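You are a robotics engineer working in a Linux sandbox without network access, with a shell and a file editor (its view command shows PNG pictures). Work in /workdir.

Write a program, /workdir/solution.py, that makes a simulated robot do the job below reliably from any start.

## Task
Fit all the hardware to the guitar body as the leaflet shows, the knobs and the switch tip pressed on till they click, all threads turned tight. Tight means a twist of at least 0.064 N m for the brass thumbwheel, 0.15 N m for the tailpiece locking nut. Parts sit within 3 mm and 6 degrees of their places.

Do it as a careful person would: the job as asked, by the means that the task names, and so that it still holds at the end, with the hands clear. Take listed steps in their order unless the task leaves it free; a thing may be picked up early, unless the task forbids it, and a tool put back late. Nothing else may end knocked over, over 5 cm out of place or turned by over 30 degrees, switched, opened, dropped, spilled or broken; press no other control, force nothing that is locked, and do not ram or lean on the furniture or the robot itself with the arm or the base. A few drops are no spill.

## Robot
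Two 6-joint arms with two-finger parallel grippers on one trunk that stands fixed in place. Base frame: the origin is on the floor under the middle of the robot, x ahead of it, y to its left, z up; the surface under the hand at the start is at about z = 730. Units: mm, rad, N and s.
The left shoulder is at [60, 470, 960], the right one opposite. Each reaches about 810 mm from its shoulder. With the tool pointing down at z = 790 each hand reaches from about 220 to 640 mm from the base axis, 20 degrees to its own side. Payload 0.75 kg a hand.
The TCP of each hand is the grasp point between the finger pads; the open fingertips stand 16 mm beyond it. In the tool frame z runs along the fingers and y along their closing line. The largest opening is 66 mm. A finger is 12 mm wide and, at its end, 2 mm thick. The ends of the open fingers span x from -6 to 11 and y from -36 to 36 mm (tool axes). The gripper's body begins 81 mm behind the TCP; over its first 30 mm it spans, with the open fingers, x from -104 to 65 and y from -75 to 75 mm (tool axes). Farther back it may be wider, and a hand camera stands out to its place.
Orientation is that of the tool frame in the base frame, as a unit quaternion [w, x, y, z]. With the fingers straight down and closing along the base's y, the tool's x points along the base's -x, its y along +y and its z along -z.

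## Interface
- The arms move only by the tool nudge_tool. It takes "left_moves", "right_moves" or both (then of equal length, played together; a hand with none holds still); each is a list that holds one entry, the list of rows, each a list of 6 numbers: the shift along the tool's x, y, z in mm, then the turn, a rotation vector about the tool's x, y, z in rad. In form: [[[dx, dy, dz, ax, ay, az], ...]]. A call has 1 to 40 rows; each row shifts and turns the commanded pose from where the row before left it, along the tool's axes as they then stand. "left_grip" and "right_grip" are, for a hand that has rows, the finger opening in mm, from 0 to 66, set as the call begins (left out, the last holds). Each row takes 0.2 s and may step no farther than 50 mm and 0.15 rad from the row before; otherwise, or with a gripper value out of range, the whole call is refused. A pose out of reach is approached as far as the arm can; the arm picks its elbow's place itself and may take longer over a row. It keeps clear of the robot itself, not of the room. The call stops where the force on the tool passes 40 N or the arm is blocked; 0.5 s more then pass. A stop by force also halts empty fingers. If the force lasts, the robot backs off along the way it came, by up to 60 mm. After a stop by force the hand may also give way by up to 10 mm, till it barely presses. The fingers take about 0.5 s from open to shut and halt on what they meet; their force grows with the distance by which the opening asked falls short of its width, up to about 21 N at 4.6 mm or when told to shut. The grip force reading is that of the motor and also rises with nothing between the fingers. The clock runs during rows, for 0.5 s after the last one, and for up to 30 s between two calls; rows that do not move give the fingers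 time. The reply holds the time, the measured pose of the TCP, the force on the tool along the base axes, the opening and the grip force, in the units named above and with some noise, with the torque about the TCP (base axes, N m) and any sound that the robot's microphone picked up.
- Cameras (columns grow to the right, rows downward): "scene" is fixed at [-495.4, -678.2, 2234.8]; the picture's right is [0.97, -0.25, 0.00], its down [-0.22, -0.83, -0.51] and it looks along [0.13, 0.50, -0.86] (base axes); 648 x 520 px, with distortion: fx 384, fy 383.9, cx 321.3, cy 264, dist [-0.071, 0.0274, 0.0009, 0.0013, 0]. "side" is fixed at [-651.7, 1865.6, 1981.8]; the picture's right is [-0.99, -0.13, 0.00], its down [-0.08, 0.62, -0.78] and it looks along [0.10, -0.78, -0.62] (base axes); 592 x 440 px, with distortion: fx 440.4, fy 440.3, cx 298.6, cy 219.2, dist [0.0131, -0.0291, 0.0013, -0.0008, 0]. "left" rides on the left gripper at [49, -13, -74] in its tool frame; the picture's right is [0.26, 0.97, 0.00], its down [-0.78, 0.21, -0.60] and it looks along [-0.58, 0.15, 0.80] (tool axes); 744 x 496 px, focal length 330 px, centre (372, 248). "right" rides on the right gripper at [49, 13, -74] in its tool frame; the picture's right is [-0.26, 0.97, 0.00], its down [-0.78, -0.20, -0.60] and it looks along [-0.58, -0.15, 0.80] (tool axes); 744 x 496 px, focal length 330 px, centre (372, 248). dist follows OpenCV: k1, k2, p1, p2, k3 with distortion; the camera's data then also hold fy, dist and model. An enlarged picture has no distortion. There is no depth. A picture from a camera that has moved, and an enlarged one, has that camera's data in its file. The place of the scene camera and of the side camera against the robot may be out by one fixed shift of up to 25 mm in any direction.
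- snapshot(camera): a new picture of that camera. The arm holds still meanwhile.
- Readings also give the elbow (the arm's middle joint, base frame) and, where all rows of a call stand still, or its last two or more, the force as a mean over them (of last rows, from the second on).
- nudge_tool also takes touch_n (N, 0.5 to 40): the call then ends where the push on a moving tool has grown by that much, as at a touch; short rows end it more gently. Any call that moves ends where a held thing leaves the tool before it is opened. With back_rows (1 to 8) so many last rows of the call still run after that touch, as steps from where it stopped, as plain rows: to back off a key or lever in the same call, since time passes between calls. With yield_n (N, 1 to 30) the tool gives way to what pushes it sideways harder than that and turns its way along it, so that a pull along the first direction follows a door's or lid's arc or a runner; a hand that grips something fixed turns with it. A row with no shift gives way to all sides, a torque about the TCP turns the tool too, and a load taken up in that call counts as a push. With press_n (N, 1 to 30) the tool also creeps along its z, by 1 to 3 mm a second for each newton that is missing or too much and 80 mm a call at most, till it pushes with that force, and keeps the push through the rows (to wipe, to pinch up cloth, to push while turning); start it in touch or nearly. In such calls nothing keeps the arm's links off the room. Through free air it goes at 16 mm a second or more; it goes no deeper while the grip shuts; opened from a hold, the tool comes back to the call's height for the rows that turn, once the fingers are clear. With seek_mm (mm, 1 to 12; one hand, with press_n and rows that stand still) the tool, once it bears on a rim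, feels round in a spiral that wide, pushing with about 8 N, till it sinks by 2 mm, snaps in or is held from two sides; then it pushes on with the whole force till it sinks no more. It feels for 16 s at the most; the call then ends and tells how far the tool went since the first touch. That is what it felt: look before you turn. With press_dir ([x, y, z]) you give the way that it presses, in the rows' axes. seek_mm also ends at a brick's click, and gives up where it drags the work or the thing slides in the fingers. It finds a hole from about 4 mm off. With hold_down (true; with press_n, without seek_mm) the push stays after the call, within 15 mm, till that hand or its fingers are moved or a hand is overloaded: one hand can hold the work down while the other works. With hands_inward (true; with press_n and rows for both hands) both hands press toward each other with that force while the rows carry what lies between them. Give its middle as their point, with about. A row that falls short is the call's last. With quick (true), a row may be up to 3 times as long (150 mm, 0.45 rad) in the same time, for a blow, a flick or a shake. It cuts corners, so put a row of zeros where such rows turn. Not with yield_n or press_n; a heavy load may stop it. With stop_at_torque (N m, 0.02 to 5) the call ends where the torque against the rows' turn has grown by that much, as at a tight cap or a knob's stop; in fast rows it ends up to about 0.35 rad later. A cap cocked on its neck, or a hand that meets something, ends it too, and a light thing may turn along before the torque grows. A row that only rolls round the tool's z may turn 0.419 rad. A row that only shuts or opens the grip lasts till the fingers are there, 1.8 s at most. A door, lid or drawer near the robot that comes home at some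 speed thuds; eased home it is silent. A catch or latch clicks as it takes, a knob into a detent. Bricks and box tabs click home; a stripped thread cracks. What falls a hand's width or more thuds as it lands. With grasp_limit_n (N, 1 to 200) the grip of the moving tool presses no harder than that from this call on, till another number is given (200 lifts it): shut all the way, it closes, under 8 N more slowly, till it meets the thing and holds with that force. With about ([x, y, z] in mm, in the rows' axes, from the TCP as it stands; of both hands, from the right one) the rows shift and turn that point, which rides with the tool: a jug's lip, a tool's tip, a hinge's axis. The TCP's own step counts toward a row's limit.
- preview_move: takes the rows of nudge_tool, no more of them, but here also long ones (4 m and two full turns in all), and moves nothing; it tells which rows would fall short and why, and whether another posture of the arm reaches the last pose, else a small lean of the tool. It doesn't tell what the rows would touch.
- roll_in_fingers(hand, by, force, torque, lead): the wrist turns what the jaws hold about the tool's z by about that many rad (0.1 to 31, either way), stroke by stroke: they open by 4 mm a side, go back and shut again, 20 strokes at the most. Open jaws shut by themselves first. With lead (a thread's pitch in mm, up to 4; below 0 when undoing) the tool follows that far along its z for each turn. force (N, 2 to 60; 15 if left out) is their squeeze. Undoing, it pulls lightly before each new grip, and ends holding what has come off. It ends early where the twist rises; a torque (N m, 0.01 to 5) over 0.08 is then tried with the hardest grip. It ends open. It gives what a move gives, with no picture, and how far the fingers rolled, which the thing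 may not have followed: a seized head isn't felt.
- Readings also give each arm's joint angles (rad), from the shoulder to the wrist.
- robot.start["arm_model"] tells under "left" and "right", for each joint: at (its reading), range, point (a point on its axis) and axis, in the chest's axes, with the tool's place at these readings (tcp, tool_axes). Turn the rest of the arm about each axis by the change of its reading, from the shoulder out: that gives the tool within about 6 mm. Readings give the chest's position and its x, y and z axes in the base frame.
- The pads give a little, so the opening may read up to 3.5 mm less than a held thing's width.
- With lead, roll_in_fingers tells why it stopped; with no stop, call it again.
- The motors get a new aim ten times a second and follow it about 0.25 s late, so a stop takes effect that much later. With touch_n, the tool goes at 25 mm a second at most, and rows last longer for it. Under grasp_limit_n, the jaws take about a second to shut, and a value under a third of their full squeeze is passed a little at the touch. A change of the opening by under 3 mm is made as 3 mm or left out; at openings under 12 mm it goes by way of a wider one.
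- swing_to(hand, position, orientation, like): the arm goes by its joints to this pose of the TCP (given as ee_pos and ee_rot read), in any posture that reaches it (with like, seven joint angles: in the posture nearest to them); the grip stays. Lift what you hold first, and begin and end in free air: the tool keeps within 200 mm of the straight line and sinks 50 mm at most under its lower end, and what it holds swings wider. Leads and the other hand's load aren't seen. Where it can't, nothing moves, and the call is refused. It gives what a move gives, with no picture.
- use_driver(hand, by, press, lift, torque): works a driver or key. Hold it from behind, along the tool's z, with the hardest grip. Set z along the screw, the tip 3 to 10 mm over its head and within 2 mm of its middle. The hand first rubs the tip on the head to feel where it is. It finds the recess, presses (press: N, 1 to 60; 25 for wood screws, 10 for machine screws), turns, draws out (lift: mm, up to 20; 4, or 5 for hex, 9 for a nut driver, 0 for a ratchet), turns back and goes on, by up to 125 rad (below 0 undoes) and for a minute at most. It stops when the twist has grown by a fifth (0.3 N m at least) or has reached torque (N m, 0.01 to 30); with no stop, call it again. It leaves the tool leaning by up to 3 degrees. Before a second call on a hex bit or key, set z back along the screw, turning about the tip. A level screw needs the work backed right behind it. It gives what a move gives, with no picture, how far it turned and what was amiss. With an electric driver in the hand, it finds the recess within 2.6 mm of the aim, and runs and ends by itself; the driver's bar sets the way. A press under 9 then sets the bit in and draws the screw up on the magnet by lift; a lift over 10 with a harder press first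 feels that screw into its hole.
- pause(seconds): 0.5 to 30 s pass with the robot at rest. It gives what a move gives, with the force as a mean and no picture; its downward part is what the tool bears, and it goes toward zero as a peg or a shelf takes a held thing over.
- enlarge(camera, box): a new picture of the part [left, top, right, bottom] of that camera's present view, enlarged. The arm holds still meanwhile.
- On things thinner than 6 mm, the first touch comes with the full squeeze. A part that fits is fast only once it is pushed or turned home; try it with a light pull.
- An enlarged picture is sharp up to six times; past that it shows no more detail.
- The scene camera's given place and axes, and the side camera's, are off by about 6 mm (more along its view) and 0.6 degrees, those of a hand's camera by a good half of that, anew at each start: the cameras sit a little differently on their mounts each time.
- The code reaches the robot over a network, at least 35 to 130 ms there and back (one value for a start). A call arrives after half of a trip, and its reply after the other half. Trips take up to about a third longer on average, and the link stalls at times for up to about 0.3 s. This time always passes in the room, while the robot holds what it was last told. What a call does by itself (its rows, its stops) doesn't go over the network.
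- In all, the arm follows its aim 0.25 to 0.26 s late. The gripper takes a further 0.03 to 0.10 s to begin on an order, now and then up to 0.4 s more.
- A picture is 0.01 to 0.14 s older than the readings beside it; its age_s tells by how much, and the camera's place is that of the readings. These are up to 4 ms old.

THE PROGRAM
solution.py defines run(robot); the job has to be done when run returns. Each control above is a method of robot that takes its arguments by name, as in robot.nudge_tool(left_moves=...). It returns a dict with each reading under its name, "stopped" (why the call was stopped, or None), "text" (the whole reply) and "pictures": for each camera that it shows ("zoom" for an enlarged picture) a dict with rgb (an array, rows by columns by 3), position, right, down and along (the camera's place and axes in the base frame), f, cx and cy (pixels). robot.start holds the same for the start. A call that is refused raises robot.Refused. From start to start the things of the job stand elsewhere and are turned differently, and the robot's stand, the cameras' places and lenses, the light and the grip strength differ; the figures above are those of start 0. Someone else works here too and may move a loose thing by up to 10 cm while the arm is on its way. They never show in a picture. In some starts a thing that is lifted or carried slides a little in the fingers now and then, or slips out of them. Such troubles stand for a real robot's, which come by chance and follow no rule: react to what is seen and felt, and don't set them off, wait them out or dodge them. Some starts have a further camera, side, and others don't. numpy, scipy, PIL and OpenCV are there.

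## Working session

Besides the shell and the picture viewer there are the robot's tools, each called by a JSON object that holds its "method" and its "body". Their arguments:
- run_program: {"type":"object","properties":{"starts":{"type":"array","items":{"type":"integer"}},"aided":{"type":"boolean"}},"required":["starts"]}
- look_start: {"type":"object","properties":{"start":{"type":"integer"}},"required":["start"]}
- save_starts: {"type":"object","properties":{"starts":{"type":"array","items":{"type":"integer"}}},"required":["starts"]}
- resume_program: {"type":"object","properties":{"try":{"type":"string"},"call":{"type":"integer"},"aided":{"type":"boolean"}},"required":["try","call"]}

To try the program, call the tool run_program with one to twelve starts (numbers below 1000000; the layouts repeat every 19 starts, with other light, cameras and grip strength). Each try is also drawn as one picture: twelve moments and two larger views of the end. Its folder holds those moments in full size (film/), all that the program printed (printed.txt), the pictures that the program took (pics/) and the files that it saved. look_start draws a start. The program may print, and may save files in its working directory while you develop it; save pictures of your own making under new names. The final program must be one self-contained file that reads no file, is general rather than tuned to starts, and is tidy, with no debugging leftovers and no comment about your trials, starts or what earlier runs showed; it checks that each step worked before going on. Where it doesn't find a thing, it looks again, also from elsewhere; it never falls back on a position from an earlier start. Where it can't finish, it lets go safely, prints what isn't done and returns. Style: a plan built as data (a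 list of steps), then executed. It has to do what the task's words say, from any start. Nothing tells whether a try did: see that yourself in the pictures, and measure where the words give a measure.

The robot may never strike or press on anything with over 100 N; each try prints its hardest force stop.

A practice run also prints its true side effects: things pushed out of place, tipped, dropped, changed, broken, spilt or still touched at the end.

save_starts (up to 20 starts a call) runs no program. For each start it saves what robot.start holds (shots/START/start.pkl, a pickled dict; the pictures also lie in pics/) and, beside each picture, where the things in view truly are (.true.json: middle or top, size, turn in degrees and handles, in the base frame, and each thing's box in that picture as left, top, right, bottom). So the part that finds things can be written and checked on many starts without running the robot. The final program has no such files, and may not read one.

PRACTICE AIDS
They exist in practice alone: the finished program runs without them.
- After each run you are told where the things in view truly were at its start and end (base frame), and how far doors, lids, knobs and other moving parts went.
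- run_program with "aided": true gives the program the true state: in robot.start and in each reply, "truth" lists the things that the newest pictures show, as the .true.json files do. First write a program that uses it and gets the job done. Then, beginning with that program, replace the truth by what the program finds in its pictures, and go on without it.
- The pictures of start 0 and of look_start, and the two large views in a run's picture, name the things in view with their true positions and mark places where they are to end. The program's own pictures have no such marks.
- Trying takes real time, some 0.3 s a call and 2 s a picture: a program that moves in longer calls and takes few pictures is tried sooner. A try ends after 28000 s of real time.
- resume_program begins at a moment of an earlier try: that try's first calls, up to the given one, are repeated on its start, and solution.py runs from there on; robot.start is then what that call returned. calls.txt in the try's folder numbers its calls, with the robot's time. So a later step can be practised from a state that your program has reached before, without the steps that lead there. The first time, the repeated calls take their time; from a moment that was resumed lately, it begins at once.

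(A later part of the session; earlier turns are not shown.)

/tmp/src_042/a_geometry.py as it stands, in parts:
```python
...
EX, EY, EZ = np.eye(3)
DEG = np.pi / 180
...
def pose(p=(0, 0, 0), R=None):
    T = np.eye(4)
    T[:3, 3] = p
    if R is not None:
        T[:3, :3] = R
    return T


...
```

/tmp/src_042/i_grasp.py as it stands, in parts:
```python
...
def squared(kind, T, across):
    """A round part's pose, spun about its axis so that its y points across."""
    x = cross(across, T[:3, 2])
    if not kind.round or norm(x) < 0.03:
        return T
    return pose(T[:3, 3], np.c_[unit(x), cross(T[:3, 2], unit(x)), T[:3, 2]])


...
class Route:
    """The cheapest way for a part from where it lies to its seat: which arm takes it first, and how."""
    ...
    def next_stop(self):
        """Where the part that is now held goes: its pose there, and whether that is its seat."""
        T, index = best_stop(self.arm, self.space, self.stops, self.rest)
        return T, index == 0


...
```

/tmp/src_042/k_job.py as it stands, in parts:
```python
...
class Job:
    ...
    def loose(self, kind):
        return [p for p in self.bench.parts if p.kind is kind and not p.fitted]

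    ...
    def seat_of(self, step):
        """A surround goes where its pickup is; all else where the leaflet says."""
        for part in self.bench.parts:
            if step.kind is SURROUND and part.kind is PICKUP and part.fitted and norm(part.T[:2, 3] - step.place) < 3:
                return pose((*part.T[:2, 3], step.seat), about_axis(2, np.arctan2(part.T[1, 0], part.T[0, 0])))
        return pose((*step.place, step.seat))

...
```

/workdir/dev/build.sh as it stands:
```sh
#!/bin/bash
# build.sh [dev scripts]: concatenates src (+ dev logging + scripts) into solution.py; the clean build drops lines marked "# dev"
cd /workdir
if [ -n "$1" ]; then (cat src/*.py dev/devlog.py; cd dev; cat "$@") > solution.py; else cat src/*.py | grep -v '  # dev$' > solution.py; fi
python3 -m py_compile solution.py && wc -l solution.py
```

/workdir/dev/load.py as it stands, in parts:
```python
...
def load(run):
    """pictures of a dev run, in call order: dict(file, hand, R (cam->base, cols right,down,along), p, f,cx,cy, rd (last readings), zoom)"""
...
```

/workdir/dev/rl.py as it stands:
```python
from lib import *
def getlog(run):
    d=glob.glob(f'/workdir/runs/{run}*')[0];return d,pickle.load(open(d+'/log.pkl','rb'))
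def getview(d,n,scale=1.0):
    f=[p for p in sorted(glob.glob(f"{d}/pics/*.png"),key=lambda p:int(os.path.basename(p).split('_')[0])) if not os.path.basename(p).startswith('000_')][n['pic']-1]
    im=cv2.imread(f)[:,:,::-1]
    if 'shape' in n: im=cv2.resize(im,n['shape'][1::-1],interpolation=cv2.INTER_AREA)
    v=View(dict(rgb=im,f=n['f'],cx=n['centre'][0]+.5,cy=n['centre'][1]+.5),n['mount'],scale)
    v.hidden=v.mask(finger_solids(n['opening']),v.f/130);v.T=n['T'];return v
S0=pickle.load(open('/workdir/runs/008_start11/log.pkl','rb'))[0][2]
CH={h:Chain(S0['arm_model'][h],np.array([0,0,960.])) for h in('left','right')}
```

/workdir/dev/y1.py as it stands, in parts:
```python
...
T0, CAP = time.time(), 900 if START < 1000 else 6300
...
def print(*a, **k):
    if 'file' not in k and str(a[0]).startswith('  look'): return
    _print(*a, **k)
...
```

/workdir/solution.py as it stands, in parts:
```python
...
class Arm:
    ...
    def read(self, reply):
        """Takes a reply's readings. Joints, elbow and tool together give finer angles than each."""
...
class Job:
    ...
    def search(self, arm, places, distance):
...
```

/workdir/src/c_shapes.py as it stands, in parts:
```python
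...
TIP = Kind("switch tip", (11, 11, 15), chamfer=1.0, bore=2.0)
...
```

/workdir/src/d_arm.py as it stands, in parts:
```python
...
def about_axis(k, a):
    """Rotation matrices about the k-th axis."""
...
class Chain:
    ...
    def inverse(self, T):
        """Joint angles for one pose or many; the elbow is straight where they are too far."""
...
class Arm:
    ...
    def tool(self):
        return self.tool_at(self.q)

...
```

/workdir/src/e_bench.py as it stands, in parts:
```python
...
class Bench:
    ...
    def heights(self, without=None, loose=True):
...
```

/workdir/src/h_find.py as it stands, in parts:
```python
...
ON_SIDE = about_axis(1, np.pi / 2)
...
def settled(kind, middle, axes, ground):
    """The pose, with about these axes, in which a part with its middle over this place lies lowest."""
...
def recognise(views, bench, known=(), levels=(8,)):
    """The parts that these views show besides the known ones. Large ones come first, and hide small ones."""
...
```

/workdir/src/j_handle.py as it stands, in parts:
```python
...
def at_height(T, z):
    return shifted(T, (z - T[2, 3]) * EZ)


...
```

```bash
cd /workdir/dev; export PYTHONPATH=$PYTHONPATH:.; cat > t8.py <<'EOF'
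from rl import *
import re,time
def load_state(path):
    class U(pickle.Unpickler):
        def persistent_load(s, i): return None if i[0] == 'robot' else globals()[i[1]]
        def find_class(s, m, n): return globals()[n] if n in globals() and not m.startswith('numpy') else super().find_class(m, n)
    return U(open(path, 'rb')).load()
def tl(T): return int(round(np.degrees(np.arccos(-T[2,2]))*(1 if T[2,0]<0 else -1)))
def state(d,word):
    n=[int(l[1:].split()[0]) for l in open(d+'/detail.txt') if 'STEP '+word in l][0]; return load_state(f'{d}/state{n}.pkl')
def chain(job,step,p):
    o=''; k=p.kind
    try:
        for n in range(8):
            r=Route(job.arms,job.bench,p,at_height(job.seat_of(step),step.loose));a=r.arm
            if n==0:o+='[%.1f]'%r.cost
            p.T=squared(k,inverse(r.tool)@p.T,EY);a.held=p;p.origin=r.tool@p.T;S,home=r.next_stop()
            o+=f" {a.side[0]}{tl(r.tool)}>{tl(S@inverse(p.T))}"+('' if home else f"@{S[0,3]:.0f},{S[1,3]:.0f}{'L' if abs(S[2,2])<.5 else 'U' if S[2,2]<0 else ''}");p.T=S;a.held=None
            if home:break
    except Trouble as e: o+=' FAIL'
    return o
if __name__=='__main__':
    d,L=getlog('042_start1051'); job=state(d,'switch'); step=job.left_to_do[0]; p=job.loose(TIP)[0]; T0=p.T.copy()
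    p.T=T0@pose(15*EZ,about_axis(0,np.pi)); print('as it was',chain(job,step,p))
    g=job.bench.heights(loose=False)
    for a in (0,60,120,180,240,300):
        p.T=settled(TIP,np.array([9,-150,31.]),about_axis(2,a*DEG)@ON_SIDE,g); print('pocket',a,p.middle,chain(job,step,p))
    job.bench.parts.remove(p)
    K=[e[1] for e in L if e[0]=='look' and 265<e[1]['pic']<272]; N={e[1]['pic']:e[1] for e in L if e[0]=='view'}; vs=[]
    for k in K[:2]: v=getview(d,N[k['pic']]); v.T=k['T']; vs.append(v)
    print([(q.kind.name,q.middle,round(q.merit,2)) for q in recognise(vs,job.bench,job.bench.parts,(8,50))])
EOF
time python3 t8.py; awk '/STEP switch/{p++} p>1' ../runs/042_start1051/detail.txt | grep "SEARCH\|identify" | head -12 | cut -c1-170
```

```text
as it was [12.6] l35>-55@-51,157L r35>-55
pocket 0 [   9.   -150.     31.49] [7.8] r-5>-5@-77,-115L r35>-55
pocket 60 [   9.   -150.     31.49] [8.1] r-10>-10@-77,-115L r35>-55
pocket 120 [   9.   -150.     31.49] [8.1] r-10>-10@-77,-115L r35>-55
pocket 180 [   9.   -150.     31.49] [5.6] r35>-55
pocket 240 [   9.   -150.     31.49] [5.6] r35>-55
pocket 300 [   9.   -150.     31.49] [8.1] r-10>-10@-77,-115L r35>-55
[('switch tip', array([   9.55, -149.82,   31.53]), np.float64(0.48)), ('knob', array([ 165.67, -109.91,    5.15]), np.float64(0.34)), ('knob', array([165.98, -92.64,   4.82]), np.float64(0.31)), ('locking nut', array([  80.26, -133.08,   51.48]), np.float64(0.3)), ('locking nut', array([116.9 , -22.12,  39.  ]), np.float64(0.26))]
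[1559 2499s]   identify [8.5, -149.7, 47.4] ->  thumbwheel [14.2, -142.9, 45.1] [-0.0, 0.0, 1.0] 0.05 [None, 0.07]
[1567 2515s]   identify [14.2, -142.9, 45.1] ->  thumbwheel [17.9, -140.1, 45.0] [-0.0, 0.0, 1.0] 0.15 [None, 0.1]
[1575 2527s]   identify [165.7, -109.9, 5.2] -> white knob [164.0, -105.7, 7.4] [0.84, -0.0, 0.54] 0.09 [None, 0.0]
[1583 2538s]   identify [164.0, -105.7, 7.4] -> white knob [164.0, -101.6, 7.7] [0.84, -0.0, 0.55] 0.09 [None, 0.0]
[1591 2549s]   identify [166.0, -92.6, 4.8] ->  thumbwheel [159.6, -91.5, -0.4] [0.71, 0.0, 0.7] 0.05 [None, 0.05]
[1599 2556s]   identify [159.6, -91.5, -0.4] -> white knob [159.6, -92.7, 12.3] [0.87, 0.49, 0.01] 0.02 [None, None]
[1607 2572s]   identify [80.3, -133.1, 51.5] ->  thumbwheel [85.6, -134.3, 54.6] [0.34, 0.45, 0.83] 0.16 [None, 0.07]
[1615 2585s]   identify [85.6, -134.3, 54.6] ->  thumbwheel [88.8, -136.0, 50.7] [0.11, 0.05, 0.99] 0.19 [None, 0.12]
[1627 2615s]   identify [116.9, -22.1, 39.0] -> white knob [117.6, -25.2, 41.0] [-0.83, 0.35, -0.44] 0.12 [None, None]
[1637 2643s]   identify [117.6, -25.2, 41.0] ->  thumbwheel [108.8, -23.0, 45.1] [-0.02, -0.06, 1.0] 0.01 [None, 0.06]
[1637 2643s]  SEARCH [] missing ['switch tip']
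[1650 2677s]   identify [-100.1, 128.2, 64.7] ->  thumbwheel [-92.1, 132.7, 56.2] [0.65, -0.42, 0.63] 0.12 [None, 0.05]
real	4m56.690s
user	4m52.972s
sys	0m0.539s
```

```bash
cd /workdir; dev/build.sh; grep -n "dev\b\|devtwists\|\.fits\|pickle\|open(" solution.py; python3 - <<'EOF'
import re
s=open('/workdir/solution.py').read()
print([m for m in re.findall(r'#.*',s) if re.search(r'\b(run|runs|trial|start|starts|layout|tried|earlier)\b',m)])
import importlib.util,time
t=time.time(); sp=importlib.util.spec_from_file_location('solution','/workdir/solution.py'); m=importlib.util.module_from_spec(sp); import sys; sys.modules['solution']=m; sp.loader.exec_module(m); print(time.time()-t, len(m.PLAN))
EOF
cp -r src /tmp/src_045; cp solution.py /tmp/solution_045.py
```

```text
2247 solution.py
['# the same for the samples that run in the worst direction', '# N, to start it onto its place']
0.6967697143554688 17
```

{"method": "run_program", "body": {"starts": [2020,2014,2015,2017,2018,2022,2025,2032,2019,2031,2016,2028]}}

```text
start 2020: the program ran to its end; ended at 2425 s after 1482 calls; force stops 0; side effects: none; picture: runs/045_start2020/film.png
truly, at the start (base frame, mm): maple pickup shim middle [358.0, -273.0, 743.0], turned 16.0 degrees; nickel pickup middle [453.0, -260.0, 749.0], turned -63.0 degrees; pickup surround middle [550.0, -258.0, 750.0], turned -90.0 degrees; maple pickup shim middle [351.0, -361.0, 743.0], turned -127.0 degrees; nickel pickup middle [451.0, -388.0, 745.0], turned 88.0 degrees; pickup surround middle [550.0, -334.0, 750.0], turned -90.0 degrees; six-saddle bridge middle [532.0, 290.0, 752.0], turned 0.0 degrees; tailpiece bar middle [578.0, 290.0, 754.0], turned 0.0 degrees; brass thumbwheel middle [482.0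, 340.0, 749.0], turned 90.0 degrees; tailpiece locking nut middle [443.0, 332.0, 745.0], turned -151.0 degrees; brass thumbwheel middle [482.0, 288.0, 749.0], turned 90.0 degrees; tailpiece locking nut middle [430.0, 276.0, 745.0], turned 90.0 degrees; white volume knob middle [302.0, 340.0, 746.0], turned 71.0 degrees; white volume knob middle [269.0, 215.0, 742.0], turned -98.0 degrees; black tone knob middle [480.0, 387.0, 737.0], turned 93.0 degrees; black tone knob middle [373.0, 388.0, 737.0], turned 63.0 degrees
truly, at the end (base frame, mm): maple pickup shim middle [450.0, 1.0, 769.0], turned -90.0 degrees; nickel pickup middle [449.0, 1.0, 783.0], turned 90.0 degrees; pickup surround middle [449.0, 1.0, 785.0], turned -90.0 degrees; maple pickup shim middle [449.0, -90.0, 769.0], turned 91.0 degrees; nickel pickup middle [450.0, -89.0, 783.0], turned -90.0 degrees; pickup surround middle [450.0, -88.0, 785.0], turned -90.0 degrees; six-saddle bridge middle [448.0, 49.0, 795.0], turned 90.0 degrees; tailpiece bar middle [448.0, 102.0, 792.0], turned -90.0 degrees; white volume knob middle [322.0, 72.0, 791.0], turned 158.0 degrees; white volume knob middle [356.0, 32.0, 791.0], turned -26.0 degrees; black tone knob middle [340.0, 142.0, 791.0], turned -164.0 degrees; black tone knob middle [360.0, 96.0, 791.0], turned 139.0 degrees; switch tip middle [537.0, -133.0, 795.0], turned -56.0 degrees; yellow power plug middle [543.0, -549.0, 736.0], turned 92.0 degrees; white power plug middle [582.0, -514.0, 736.0], turned 91.0 degrees; black power plug middle [621.0, -544.0, 736.0], turned 91.0 degrees
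truly, parts that move: mailer front wall turns from 90 (shut) to 0 (open) degrees: 0 at the start, 0 to 0 on the way, 0 at the end

start 2014: the program ran to its end; ended at 2693 s after 1708 calls; force stops 0; side effects: none; picture: runs/045_start2014/film.png
truly, at the start (base frame, mm): maple pickup shim middle [339.0, -308.0, 743.0], turned -90.0 degrees; nickel pickup middle [440.0, -308.0, 749.0], turned -90.0 degrees; pickup surround middle [550.0, -308.0, 750.0], turned -90.0 degrees; maple pickup shim middle [329.0, -369.0, 743.0], turned -70.0 degrees; nickel pickup middle [458.0, -469.0, 740.0], turned -104.0 degrees; pickup surround middle [550.0, -384.0, 750.0], turned -90.0 degrees; six-saddle bridge middle [532.0, 240.0, 752.0], turned 0.0 degrees; tailpiece bar middle [578.0, 240.0, 754.0], turned 0.0 degrees; brass thumbwheel middle [482.0, 290.0, 749.0], turned 90.0 degrees; tailpiece locking nut middle [430.0, 278.0, 745.0], turned 90.0 degrees; brass thumbwheel middle [482.0, 238.0, 749.0], turned 90.0 degrees; tailpiece locking nut middle [430.0, 226.0, 745.0], turned 90.0 degrees; white volume knob middle [315.0, 327.0, 743.0], turned -38.0 degrees; white volume knob middle [424.0, 183.0, 746.0], turned 122.0 degrees; black tone knob middle [365.0, 243.0, 746.0], turned 148.0 degrees; black tone knob middle [283.0, 210.0, 746.0], turned -105.0 degrees
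truly, at the end (base frame, mm): maple pickup shim middle [449.0, -49.0, 769.0], turned 90.0 degrees; nickel pickup middle [449.0, -48.0, 783.0], turned 90.0 degrees; pickup surround middle [449.0, -48.0, 785.0], turned -90.0 degrees; maple pickup shim middle [450.0, -138.0, 769.0], turned -90.0 degrees; nickel pickup middle [449.0, -138.0, 783.0], turned 90.0 degrees; pickup surround middle [449.0, -138.0, 785.0], turned -90.0 degrees; six-saddle bridge middle [448.0, -1.0, 795.0], turned 90.0 degrees; tailpiece bar middle [447.0, 53.0, 792.0], turned 90.0 degrees; brass thumbwheel middle [484.0, 0.0, 786.0], turned -19.0 degrees; tailpiece locking nut middle [488.0, 54.0, 802.0], turned -152.0 degrees; brass thumbwheel middle [410.0, -1.0, 786.0], turned -92.0 degrees; tailpiece locking nut middle [406.0, 53.0, 802.0], turned -1.0 degrees; white volume knob middle [321.0, 22.0, 791.0], turned -135.0 degrees; white volume knob middle [355.0, -17.0, 791.0], turned 65.0 degrees; black tone knob middle [339.0, 93.0, 791.0], turned -63.0 degrees; black tone knob middle [359.0, 47.0, 791.0], turned -116.0 degrees
locking nut at (41, 102): the fingers don't get down

start 2015: the program ran to its end; ended at 2217 s after 1326 calls; force stops 0; side effects: none; picture: runs/045_start2015/film.png
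truly, at the start (base frame, mm): maple pickup shim middle [339.0, -208.0, 743.0], turned -90.0 degrees; nickel pickup middle [451.0, -226.0, 749.0], turned 95.0 degrees; pickup surround middle [550.0, -208.0, 750.0], turned -90.0 degrees; maple pickup shim middle [293.0, -288.0, 743.0], turned -62.0 degrees; nickel pickup middle [438.0, -310.0, 749.0], turned -170.0 degrees; pickup surround middle [550.0, -284.0, 750.0], turned -90.0 degrees; six-saddle bridge middle [532.0, 340.0, 752.0], turned 0.0 degrees; tailpiece bar middle [578.0, 340.0, 754.0], turned 0.0 degrees; brass thumbwheel middle [482.0, 390.0, 749.0], turned 90.0 degrees; tailpiece locking nut middle [430.0, 419.0, 745.0], turned -149.0 degrees; brass thumbwheel middle [482.0, 338.0, 749.0], turned 90.0 degrees; tailpiece locking nut middle [430.0, 326.0, 745.0], turned 90.0 degrees; white volume knob middle [382.0, 401.0, 746.0], turned -45.0 degrees; white volume knob middle [291.0, 302.0, 746.0], turned 179.0 degrees; black tone knob middle [491.0, 438.0, 737.0], turned -24.0 degrees; switch tip middle [307.0, 410.0, 744.0], turned -57.0 degrees
truly, at the end (base frame, mm): maple pickup shim middle [450.0, 51.0, 769.0], turned 90.0 degrees; nickel pickup middle [449.0, 51.0, 783.0], turned -90.0 degrees; pickup surround middle [450.0, 51.0, 785.0], turned -91.0 degrees; maple pickup shim middle [450.0, -40.0, 769.0], turned 90.0 degrees; nickel pickup middle [449.0, -39.0, 783.0], turned -90.0 degrees; pickup surround middle [450.0, -39.0, 785.0], turned -90.0 degrees; six-saddle bridge middle [449.0, 98.0, 795.0], turned -90.0 degrees; tailpiece bar middle [449.0, 151.0, 792.0], turned -90.0 degrees; brass thumbwheel middle [485.0, 98.0, 786.0], turned 115.0 degrees; tailpiece locking nut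 middle [489.0, 152.0, 802.0], turned 126.0 degrees; white volume knob middle [322.0, 122.0, 791.0], turned -95.0 degrees; white volume knob middle [356.0, 82.0, 791.0], turned -161.0 degrees; black tone knob middle [360.0, 146.0, 791.0], turned -169.0 degrees; black tone knob middle [340.0, 192.0, 791.0], turned -89.0 degrees; switch tip middle [537.0, -84.0, 796.0], turned -114.0 degrees; yellow power plug middle [543.0, -499.0, 736.0], turned 92.0 degrees

start 2017: the program ran to its end; ended at 611 s after 361 calls; force stops 0; side effects: none; picture: runs/045_start2017/film.png
truly, at the start (base frame, mm): maple pickup shim middle [419.0, -261.0, 743.0], turned 122.0 degrees; nickel pickup middle [540.0, -258.0, 749.0], turned -90.0 degrees; pickup surround middle [650.0, -258.0, 750.0], turned -90.0 degrees; maple pickup shim middle [428.0, -351.0, 743.0], turned -32.0 degrees; nickel pickup middle [540.0, -334.0, 749.0], turned -90.0 degrees; pickup surround middle [650.0, -334.0, 750.0], turned -90.0 degrees; six-saddle bridge middle [632.0, 290.0, 752.0], turned 0.0 degrees; tailpiece bar middle [678.0, 290.0, 754.0], turned 0.0 degrees; brass thumbwheel middle [582.0, 340.0, 749.0], turned 90.0 degrees; tailpiece locking nut middle [530.0, 328.0, 745.0], turned 90.0 degrees; brass thumbwheel middle [582.0, 288.0, 749.0], turned 90.0 degrees; tailpiece locking nut middle [530.0, 276.0, 745.0], turned 90.0 degrees; white volume knob middle [369.0, 193.0, 742.0], turned -102.0 degrees; white volume knob middle [420.0, 255.0, 746.0], turned -18.0 degrees; black tone knob middle [472.0, 234.0, 746.0], turned 132.0 degrees; black tone knob middle [487.0, 388.0, 737.0], turned 178.0 degrees
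truly, at the end (base frame, mm): maple pickup shim middle [420.0, -262.0, 743.0], turned 123.0 degrees; nickel pickup middle [541.0, -259.0, 749.0], turned -90.0 degrees; pickup surround middle [651.0, -258.0, 750.0], turned -90.0 degrees; maple pickup shim middle [429.0, -352.0, 743.0], turned -32.0 degrees; nickel pickup middle [541.0, -335.0, 749.0], turned -90.0 degrees; pickup surround middle [651.0, -334.0, 750.0], turned -90.0 degrees; six-saddle bridge middle [633.0, 289.0, 752.0], turned 0.0 degrees; tailpiece bar middle [679.0, 289.0, 754.0], turned 0.0 degrees; brass thumbwheel middle [583.0, 339.0, 749.0], turned 90.0 degrees; tailpiece locking nut middle [530.0, 327.0, 745.0], turned 90.0 degrees; brass thumbwheel middle [512.0, 49.0, 787.0], turned -118.0 degrees; tailpiece locking nut middle [531.0, 275.0, 745.0], turned 90.0 degrees; white volume knob middle [369.0, 192.0, 741.0], turned -104.0 degrees; white volume knob middle [421.0, 254.0, 746.0], turned -18.0 degrees; black tone knob middle [473.0, 233.0, 746.0], turned 132.0 degrees; black tone knob middle [487.0, 388.0, 737.0], turned 178.0 degrees
thumbwheel at (-37, 48): the fingers don't get down
thumbwheel at (-37, 48): the fingers don't get down
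thumbwheel at (-37, 48): the fingers don't get down
thumbwheel at (-37, 48): the fingers don't get down
thumbwheel at (-37, 48): the fingers don't get down
thumbwheel at (-37, 48): the fingers don't get down
thumbwheel at (-37, 48): the fingers don't get down
not done: thumbwheel at (-37, 48)
not done: thumbwheel at (37, 48)
not done: bridge at (0, 48)
not done: shim at (0, 0)
not done: shim at (0, -90)
not done: pickup at (0, 0)
not done: pickup at (0, -90)
not done: surround at (0, 0)
not done: surround at (0, -90)
not done: tailpiece at (0, 102)
not done: locking nut at (-41, 102)
not done: locking nut at (41, 102)
not done: white knob at (-92, 32)
not done: white knob at (-126, 72)
not done: black knob at (-88, 96)
not done: black knob at (-108, 142)
not done: switch tip at (88, -134)

start 2018: the program ran to its end; ended at 2556 s after 1659 calls; force stops 0; side effects: none; picture: runs/045_start2018/film.png
truly, at the start (base frame, mm): maple pickup shim middle [301.0, -184.0, 743.0], turned -90.0 degrees; nickel pickup middle [440.0, -208.0, 749.0], turned -90.0 degrees; pickup surround middle [550.0, -208.0, 750.0], turned -90.0 degrees; maple pickup shim middle [308.0, -297.0, 743.0], turned 113.0 degrees; nickel pickup middle [444.0, -308.0, 749.0], turned 150.0 degrees; pickup surround middle [550.0, -284.0, 750.0], turned -90.0 degrees; six-saddle bridge middle [532.0, 340.0, 752.0], turned 0.0 degrees; tailpiece bar middle [578.0, 340.0, 754.0], turned 0.0 degrees; brass thumbwheel middle [482.0, 390.0, 749.0], turned 90.0 degrees; tailpiece locking nut middle [444.0, 363.0, 745.0], turned 44.0 degrees; brass thumbwheel middle [482.0, 338.0, 749.0], turned 90.0 degrees; tailpiece locking nut middle [430.0, 326.0, 745.0], turned 90.0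 degrees; white volume knob middle [366.0, 418.0, 746.0], turned 95.0 degrees; white volume knob middle [376.0, 366.0, 746.0], turned -66.0 degrees; black tone knob middle [264.0, 427.0, 737.0], turned 8.0 degrees; black tone knob middle [267.0, 302.0, 737.0], turned -77.0 degrees
truly, at the end (base frame, mm): maple pickup shim middle [450.0, 51.0, 769.0], turned 90.0 degrees; nickel pickup middle [449.0, 51.0, 783.0], turned 90.0 degrees; pickup surround middle [450.0, 51.0, 785.0], turned -90.0 degrees; maple pickup shim middle [449.0, -38.0, 769.0], turned -90.0 degrees; nickel pickup middle [449.0, -40.0, 783.0], turned -90.0 degrees; pickup surround middle [448.0, -40.0, 785.0], turned -90.0 degrees; six-saddle bridge middle [448.0, 98.0, 795.0], turned -90.0 degrees; tailpiece bar middle [448.0, 151.0, 792.0], turned -90.0 degrees; white volume knob middle [322.0, 122.0, 791.0], turned 43.0 degrees; white volume knob middle [356.0, 82.0, 791.0], turned -104.0 degrees; black tone knob middle [340.0, 192.0, 791.0], turned 47.0 degrees; black tone knob middle [360.0, 146.0, 791.0], turned -79.0 degrees; switch tip middle [536.0, -84.0, 795.0], turned -65.0 degrees; yellow power plug middle [543.0, -499.0, 736.0], turned 92.0 degrees; white power plug middle [582.0, -464.0, 736.0], turned 91.0 degrees; black power plug middle [621.0, -494.0, 736.0], turned 91.0 degrees
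locking nut at (-41, 102): the locking nut isn't at [-19. 276.   6.]
switch tip at (88, -134): the switch tip at (88, -134) isn't to be seen there

start 2022: the program ran to its end; ended at 2824 s after 1837 calls; force stops 0; side effects: none; picture: runs/045_start2022/film.png
truly, at the start (base frame, mm): maple pickup shim middle [439.0, -258.0, 743.0], turned -90.0 degrees; nickel pickup middle [540.0, -258.0, 749.0], turned -90.0 degrees; pickup surround middle [650.0, -258.0, 750.0], turned -90.0 degrees; maple pickup shim middle [386.0, -360.0, 743.0], turned -157.0 degrees; nickel pickup middle [540.0, -334.0, 749.0], turned -90.0 degrees; pickup surround middle [650.0, -334.0, 750.0], turned -90.0 degrees; six-saddle bridge middle [632.0, 290.0, 752.0], turned 0.0 degrees; tailpiece bar middle [678.0, 290.0, 754.0], turned 0.0 degrees; brass thumbwheel middle [582.0, 340.0, 749.0], turned 90.0 degrees; tailpiece locking nut middle [530.0, 328.0, 745.0], turned 90.0 degrees; brass thumbwheel middle [582.0, 288.0, 749.0], turned 90.0 degrees; tailpiece locking nut middle [530.0, 276.0, 745.0], turned 90.0 degrees; white volume knob middle [420.0, 337.0, 746.0], turned -123.0 degrees; white volume knob middle [552.0, 390.0, 737.0], turned 141.0 degrees; black tone knob middle [382.0, 384.0, 737.0], turned -20.0 degrees; black tone knob middle [365.0, 287.0, 737.0], turned -70.0 degrees
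truly, at the end (base frame, mm): maple pickup shim middle [548.0, 0.0, 769.0], turned 90.0 degrees; nickel pickup middle [549.0, 1.0, 783.0], turned -90.0 degrees; pickup surround middle [549.0, 2.0, 785.0], turned -90.0 degrees; maple pickup shim middle [550.0, -89.0, 769.0], turned -90.0 degrees; nickel pickup middle [548.0, -90.0, 783.0], turned -90.0 degrees; pickup surround middle [548.0, -90.0, 785.0], turned -90.0 degrees; six-saddle bridge middle [548.0, 49.0, 795.0], turned 90.0 degrees; tailpiece bar middle [549.0, 102.0, 792.0], turned 90.0 degrees; brass thumbwheel middle [511.0, 48.0, 786.0], turned -74.0 degrees; tailpiece locking nut middle [507.0, 102.0, 802.0], turned -31.0 degrees; white volume knob middle [456.0, 32.0, 791.0], turned -127.0 degrees; white volume knob middle [422.0, 72.0, 791.0], turned 16.0 degrees; black tone knob middle [440.0, 142.0, 791.0], turned 28.0 degrees; black tone knob middle [460.0, 96.0, 791.0], turned -44.0 degrees; switch tip middle [636.0, -134.0, 795.0], turned -97.0 degrees
truly, parts that move: mailer left front ear turns from 90 (shut) to 0 (open) degrees: -0 at the start, -0 to -0 on the way, -0 at the end; mailer front wall turns from 90 (shut) to 0 (open) degrees: 0 at the start, 0 to 0 on the way, 0 at the end

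start 2025: the program ran to its end; ended at 2588 s after 1644 calls; force stops 0; side effects: none; picture: runs/045_start2025/film.png
truly, at the start (base frame, mm): maple pickup shim middle [371.0, -271.0, 743.0], turned -177.0 degrees; nickel pickup middle [440.0, -258.0, 749.0], turned -90.0 degrees; pickup surround middle [550.0, -258.0, 750.0], turned -90.0 degrees; maple pickup shim middle [328.0, -366.0, 743.0], turned 129.0 degrees; nickel pickup middle [454.0, -358.0, 749.0], turned -76.0 degrees; pickup surround middle [550.0, -334.0, 750.0], turned -90.0 degrees; six-saddle bridge middle [532.0, 290.0, 752.0], turned 0.0 degrees; tailpiece bar middle [578.0, 290.0, 754.0], turned 0.0 degrees; brass thumbwheel middle [482.0, 340.0, 749.0], turned 90.0 degrees; tailpiece locking nut middle [439.0, 349.0, 745.0], turned -61.0 degrees; brass thumbwheel middle [482.0, 288.0, 749.0], turned 90.0 degrees; tailpiece locking nut middle [430.0, 276.0, 745.0], turned 90.0 degrees; white volume knob middle [350.0, 232.0, 746.0], turned -168.0 degrees; white volume knob middle [315.0, 342.0, 746.0], turned 180.0 degrees; black tone knob middle [269.0, 97.0, 742.0], turned -173.0 degrees; black tone knob middle [406.0, 235.0, 746.0], turned -92.0 degrees
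truly, at the end (base frame, mm): maple pickup shim middle [450.0, 1.0, 769.0], turned 90.0 degrees; nickel pickup middle [450.0, 2.0, 783.0], turned 90.0 degrees; pickup surround middle [450.0, 2.0, 785.0], turned -90.0 degrees; maple pickup shim middle [449.0, -89.0, 769.0], turned -90.0 degrees; nickel pickup middle [450.0, -88.0, 783.0], turned 90.0 degrees; pickup surround middle [450.0, -88.0, 785.0], turned 90.0 degrees; six-saddle bridge middle [449.0, 49.0, 795.0], turned 90.0 degrees; tailpiece bar middle [449.0, 103.0, 792.0], turned 90.0 degrees; tailpiece locking nut middle [489.0, 103.0, 802.0], turned -64.0 degrees; white volume knob middle [356.0, 33.0, 791.0], turned -177.0 degrees; white volume knob middle [322.0, 73.0, 791.0], turned -163.0 degrees; black tone knob middle [360.0, 97.0, 791.0], turned -166.0 degrees; black tone knob middle [340.0, 143.0, 791.0], turned 14.0 degrees; switch tip middle [537.0, -133.0, 795.0], turned -71.0 degrees; yellow power plug middle [543.0, -549.0, 736.0], turned 92.0 degrees; white power plug middle [582.0, -514.0, 736.0], turned 91.0 degrees

start 2032: the program ran to its end; ended at 2257 s after 1351 calls; force stops 0; side effects: none; picture: runs/045_start2032/film.png
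truly, at the start (base frame, mm): maple pickup shim middle [294.0, -214.0, 743.0], turned -114.0 degrees; nickel pickup middle [440.0, -208.0, 749.0], turned -90.0 degrees; pickup surround middle [550.0, -208.0, 750.0], turned -90.0 degrees; maple pickup shim middle [301.0, -336.0, 740.0], turned 157.0 degrees; nickel pickup middle [441.0, -341.0, 745.0], turned 100.0 degrees; pickup surround middle [550.0, -284.0, 750.0], turned -90.0 degrees; six-saddle bridge middle [532.0, 340.0, 752.0], turned 0.0 degrees; tailpiece bar middle [578.0, 340.0, 754.0], turned 0.0 degrees; brass thumbwheel middle [482.0, 390.0, 749.0], turned 90.0 degrees; tailpiece locking nut middle [430.0, 378.0, 745.0], turned 90.0 degrees; brass thumbwheel middle [482.0, 338.0, 749.0], turned 90.0 degrees; tailpiece locking nut middle [471.0, 439.0, 739.0], turned -176.0 degrees; white volume knob middle [271.0, 437.0, 737.0], turned -75.0 degrees; white volume knob middle [264.0, 220.0, 737.0], turned -79.0 degrees; black tone knob middle [262.0, 355.0, 737.0], turned 167.0 degrees; black tone knob middle [402.0, 438.0, 737.0], turned -69.0 degrees
truly, at the end (base frame, mm): maple pickup shim middle [449.0, 52.0, 769.0], turned 90.0 degrees; nickel pickup middle [449.0, 52.0, 783.0], turned -90.0 degrees; pickup surround middle [449.0, 53.0, 785.0], turned -90.0 degrees; maple pickup shim middle [449.0, -38.0, 769.0], turned -91.0 degrees; nickel pickup middle [449.0, -38.0, 783.0], turned -90.0 degrees; pickup surround middle [449.0, -38.0, 785.0], turned -90.0 degrees; six-saddle bridge middle [448.0, 100.0, 795.0], turned 90.0 degrees; tailpiece bar middle [448.0, 153.0, 792.0], turned -90.0 degrees; brass thumbwheel middle [485.0, 100.0, 786.0], turned 35.0 degrees; tailpiece locking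 nut middle [406.0, 153.0, 802.0], turned -55.0 degrees; brass thumbwheel middle [411.0, 99.0, 786.0], turned 116.0 degrees; tailpiece locking nut middle [488.0, 154.0, 802.0], turned -111.0 degrees; white volume knob middle [321.0, 123.0, 791.0], turned -35.0 degrees; white volume knob middle [356.0, 83.0, 791.0], turned -78.0 degrees; black tone knob middle [359.0, 147.0, 791.0], turned 179.0 degrees; black tone knob middle [339.0, 193.0, 791.0], turned -165.0 degrees

start 2019: the program ran to its end; ended at 2819 s after 1794 calls; force stops 0; side effects: none; picture: runs/045_start2019/film.png
truly, at the start (base frame, mm): maple pickup shim middle [389.0, -308.0, 743.0], turned -90.0 degrees; nickel pickup middle [490.0, -308.0, 749.0], turned -90.0 degrees; pickup surround middle [600.0, -308.0, 750.0], turned -90.0 degrees; maple pickup shim middle [339.0, -414.0, 743.0], turned 79.0 degrees; nickel pickup middle [628.0, -453.0, 740.0], turned -93.0 degrees; pickup surround middle [600.0, -384.0, 750.0], turned -90.0 degrees; six-saddle bridge middle [582.0, 240.0, 752.0], turned 0.0 degrees; tailpiece bar middle [628.0, 240.0, 754.0], turned 0.0 degrees; brass thumbwheel middle [532.0, 290.0, 749.0], turned 90.0 degrees; brass thumbwheel middle [532.0, 238.0, 749.0], turned 90.0 degrees; tailpiece locking nut middle [480.0, 226.0, 745.0], turned 90.0 degrees; white volume knob middle [331.0, 310.0, 746.0], turned -176.0 degrees; white volume knob middle [403.0, 286.0, 746.0], turned 119.0 degrees; black tone knob middle [414.0, 336.0, 737.0], turned -79.0 degrees; black tone knob middle [334.0, 218.0, 746.0], turned 56.0 degrees; sunburst guitar body middle [499.0, -50.0, 771.0], turned -90.0 degrees
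truly, at the end (base frame, mm): maple pickup shim middle [498.0, -47.0, 769.0], turned 91.0 degrees; nickel pickup middle [498.0, -47.0, 783.0], turned 90.0 degrees; pickup surround middle [499.0, -47.0, 785.0], turned -90.0 degrees; maple pickup shim middle [500.0, -136.0, 769.0], turned -90.0 degrees; nickel pickup middle [499.0, -137.0, 783.0], turned -90.0 degrees; pickup surround middle [499.0, -137.0, 785.0], turned -90.0 degrees; six-saddle bridge middle [498.0, 1.0, 795.0], turned 90.0 degrees; tailpiece bar middle [497.0, 54.0, 792.0], turned 90.0 degrees; white volume knob middle [371.0, 24.0, 791.0], turned -69.0 degrees; white volume knob middle [405.0, -16.0, 791.0], turned 16.0 degrees; black tone knob middle [389.0, 94.0, 791.0], turned 27.0 degrees; black tone knob middle [409.0, 48.0, 791.0], turned 43.0 degrees; switch tip middle [587.0, -181.0, 795.0], turned 18.0 degrees; yellow power plug middle [593.0, -599.0, 736.0], turned 92.0 degrees
truly, parts that move: mailer front wall turns from 90 (shut) to 0 (open) degrees: 0 at the start, 0 to 0 on the way, 0 at the end

start 2031: the program ran to its end; ended at 2982 s after 1987 calls; force stops 0; side effects: none; picture: runs/045_start2031/film.png
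truly, at the start (base frame, mm): maple pickup shim middle [439.0, -158.0, 743.0], turned -90.0 degrees; nickel pickup middle [540.0, -158.0, 749.0], turned -90.0 degrees; pickup surround middle [650.0, -158.0, 750.0], turned -90.0 degrees; maple pickup shim middle [392.0, -285.0, 740.0], turned -52.0 degrees; nickel pickup middle [562.0, -304.0, 740.0], turned 66.0 degrees; pickup surround middle [650.0, -234.0, 750.0], turned -90.0 degrees; six-saddle bridge middle [632.0, 390.0, 752.0], turned 0.0 degrees; tailpiece bar middle [678.0, 390.0, 754.0], turned 0.0 degrees; brass thumbwheel middle [582.0, 440.0, 749.0], turned 90.0 degrees; tailpiece locking nut middle [530.0, 428.0, 745.0], turned 90.0 degrees; brass thumbwheel middle [582.0, 388.0, 749.0], turned 90.0 degrees; tailpiece locking nut middle [546.0, 367.0, 745.0], turned 175.0 degrees; white volume knob middle [476.0, 365.0, 746.0], turned -14.0 degrees; white volume knob middle [365.0, 330.0, 737.0], turned -77.0 degrees; black tone knob middle [423.0, 351.0, 746.0], turned 156.0 degrees; black tone knob middle [370.0, 422.0, 742.0], turned 176.0 degrees
truly, at the end (base frame, mm): maple pickup shim middle [547.0, 99.0, 769.0], turned 90.0 degrees; nickel pickup middle [548.0, 100.0, 783.0], turned 90.0 degrees; pickup surround middle [549.0, 100.0, 785.0], turned 90.0 degrees; maple pickup shim middle [548.0, 11.0, 769.0], turned 91.0 degrees; nickel pickup middle [547.0, 11.0, 783.0], turned 89.0 degrees; pickup surround middle [546.0, 11.0, 785.0], turned -91.0 degrees; six-saddle bridge middle [547.0, 148.0, 795.0], turned 90.0 degrees; tailpiece bar middle [547.0, 202.0, 792.0], turned 90.0 degrees; brass thumbwheel middle [584.0, 148.0, 786.0], turned -173.0 degrees; tailpiece locking nut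 middle [588.0, 202.0, 802.0], turned 177.0 degrees; brass thumbwheel middle [510.0, 148.0, 786.0], turned 33.0 degrees; tailpiece locking nut middle [506.0, 202.0, 802.0], turned -47.0 degrees; white volume knob middle [421.0, 172.0, 791.0], turned -12.0 degrees; white volume knob middle [455.0, 132.0, 791.0], turned -79.0 degrees; black tone knob middle [459.0, 196.0, 791.0], turned -179.0 degrees; black tone knob middle [439.0, 242.0, 791.0], turned -154.0 degrees
switch tip at (88, -134): the right arm can't reach there
switch tip at (88, -134): the right arm can't reach there
switch tip at (88, -134): the right arm can't reach there
switch tip at (88, -134): the right arm can't reach there

start 2016: the program ran to its end; ended at 1107 s after 593 calls; force stops 0; side effects: none; picture: runs/045_start2016/film.png
truly, at the start (base frame, mm): maple pickup shim middle [389.0, -258.0, 743.0], turned -90.0 degrees; nickel pickup middle [490.0, -258.0, 749.0], turned -90.0 degrees; pickup surround middle [600.0, -258.0, 750.0], turned -90.0 degrees; maple pickup shim middle [321.0, -371.0, 740.0], turned 0.0 degrees; nickel pickup middle [508.0, -362.0, 749.0], turned -147.0 degrees; pickup surround middle [600.0, -334.0, 750.0], turned -90.0 degrees; six-saddle bridge middle [582.0, 290.0, 752.0], turned 0.0 degrees; tailpiece bar middle [628.0, 290.0, 754.0], turned 0.0 degrees; brass thumbwheel middle [532.0, 340.0, 749.0], turned 90.0 degrees; tailpiece locking nut middle [480.0, 328.0, 745.0], turned 90.0 degrees; brass thumbwheel middle [532.0, 288.0, 749.0], turned 90.0 degrees; tailpiece locking nut middle [480.0, 276.0, 745.0], turned 90.0 degrees; white volume knob middle [418.0, 381.0, 742.0], turned 102.0 degrees; white volume knob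 middle [437.0, 330.0, 746.0], turned -62.0 degrees; black tone knob middle [373.0, 250.0, 746.0], turned -141.0 degrees; black tone knob middle [425.0, 230.0, 746.0], turned -85.0 degrees
truly, at the end (base frame, mm): maple pickup shim middle [389.0, -258.0, 743.0], turned -90.0 degrees; nickel pickup middle [490.0, -258.0, 749.0], turned -90.0 degrees; pickup surround middle [600.0, -258.0, 750.0], turned -90.0 degrees; maple pickup shim middle [319.0, -371.0, 740.0], turned 0.0 degrees; nickel pickup middle [508.0, -362.0, 749.0], turned -147.0 degrees; pickup surround middle [600.0, -334.0, 750.0], turned -90.0 degrees; six-saddle bridge middle [499.0, 48.0, 795.0], turned 90.0 degrees; tailpiece bar middle [628.0, 290.0, 754.0], turned 0.0 degrees; brass thumbwheel middle [536.0, 48.0, 786.0], turned 9.0 degrees; tailpiece locking nut middle [480.0, 328.0, 745.0], turned 90.0 degrees; brass thumbwheel middle [462.0, 48.0, 786.0], turned 1.0 degrees; tailpiece locking nut middle [480.0, 276.0, 745.0], turned 90.0 degrees; white volume knob middle [418.0, 381.0, 741.0], turned 103.0 degrees; white volume knob middle [437.0, 330.0, 746.0], turned -63.0 degrees; black tone knob middle [373.0, 250.0, 746.0], turned -142.0 degrees; black tone knob middle [425.0, 230.0, 746.0], turned -85.0 degrees
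shim at (0, 0): the fingers shut on 0.0 mm, not on the shim
shim at (0, 0): no hand can bring the shim at [-2.  1. 39.] to its place
shim at (0, 0): no hand can bring the shim at [-2.  1. 39.] to its place
shim at (0, 0): no hand can bring the shim at [-2.  1. 39.] to its place
shim at (0, 0): no hand can bring the shim at [-2.  1. 39.] to its place
shim at (0, 0): no hand can bring the shim at [-2.  1. 39.] to its place
shim at (0, 0): no hand can bring the shim at [-2.  1. 39.] to its place
not done: shim at (0, 0)
not done: shim at (0, -90)
not done: pickup at (0, 0)
not done: pickup at (0, -90)
not done: surround at (0, 0)
not done: surround at (0, -90)
not done: tailpiece at (0, 102)
not done: locking nut at (-41, 102)
not done: locking nut at (41, 102)
not done: white knob at (-92, 32)
not done: white knob at (-126, 72)
not done: black knob at (-88, 96)
not done: black knob at (-108, 142)
not done: switch tip at (88, -134)

start 2028: the program ran to its end; ended at 2740 s after 1820 calls; force stops 0; side effects: none; picture: runs/045_start2028/film.png
truly, at the start (base frame, mm): maple pickup shim middle [339.0, -208.0, 743.0], turned -90.0 degrees; nickel pickup middle [440.0, -208.0, 749.0], turned -90.0 degrees; pickup surround middle [550.0, -208.0, 750.0], turned -90.0 degrees; maple pickup shim middle [313.0, -314.0, 743.0], turned 31.0 degrees; nickel pickup middle [440.0, -284.0, 749.0], turned -90.0 degrees; pickup surround middle [550.0, -284.0, 750.0], turned -90.0 degrees; six-saddle bridge middle [532.0, 340.0, 752.0], turned 0.0 degrees; tailpiece bar middle [578.0, 340.0, 754.0], turned 0.0 degrees; brass thumbwheel middle [482.0, 390.0, 749.0], turned 90.0 degrees; tailpiece locking nut middle [417.0, 348.0, 745.0], turned -101.0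 degrees; brass thumbwheel middle [482.0, 338.0, 749.0], turned 90.0 degrees; tailpiece locking nut middle [455.0, 437.0, 739.0], turned 6.0 degrees; white volume knob middle [361.0, 282.0, 746.0], turned -167.0 degrees; white volume knob middle [388.0, 407.0, 746.0], turned 69.0 degrees; black tone knob middle [305.0, 320.0, 746.0], turned 74.0 degrees; black tone knob middle [413.0, 305.0, 746.0], turned 54.0 degrees
truly, at the end (base frame, mm): maple pickup shim middle [449.0, 52.0, 769.0], turned 90.0 degrees; nickel pickup middle [449.0, 52.0, 783.0], turned -90.0 degrees; pickup surround middle [449.0, 52.0, 785.0], turned -91.0 degrees; maple pickup shim middle [450.0, -38.0, 769.0], turned 90.0 degrees; nickel pickup middle [449.0, -38.0, 783.0], turned -90.0 degrees; pickup surround middle [450.0, -38.0, 785.0], turned -90.0 degrees; six-saddle bridge middle [448.0, 99.0, 795.0], turned -90.0 degrees; tailpiece bar middle [448.0, 153.0, 792.0], turned -90.0 degrees; white volume knob middle [356.0, 83.0, 791.0], turned 132.0 degrees; white volume knob middle [322.0, 123.0, 791.0], turned 45.0 degrees; black tone knob middle [340.0, 193.0, 791.0], turned 37.0 degrees; black tone knob middle [360.0, 147.0, 791.0], turned -74.0 degrees; switch tip middle [537.0, -83.0, 795.0], turned 169.0 degrees; yellow power plug middle [543.0, -499.0, 736.0], turned 92.0 degrees; white power plug middle [582.0, -464.0, 736.0], turned 91.0 degrees; black power plug middle [621.0, -494.0, 736.0], turned 91.0 degrees
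surround at (0, 0): the right arm was stopped: stopped in row 8 (right hand): the held thing left the tool; the commanded pose is now the measured one
black knob at (-108, 142): the knob isn't at [-144.  270.    7.]
```

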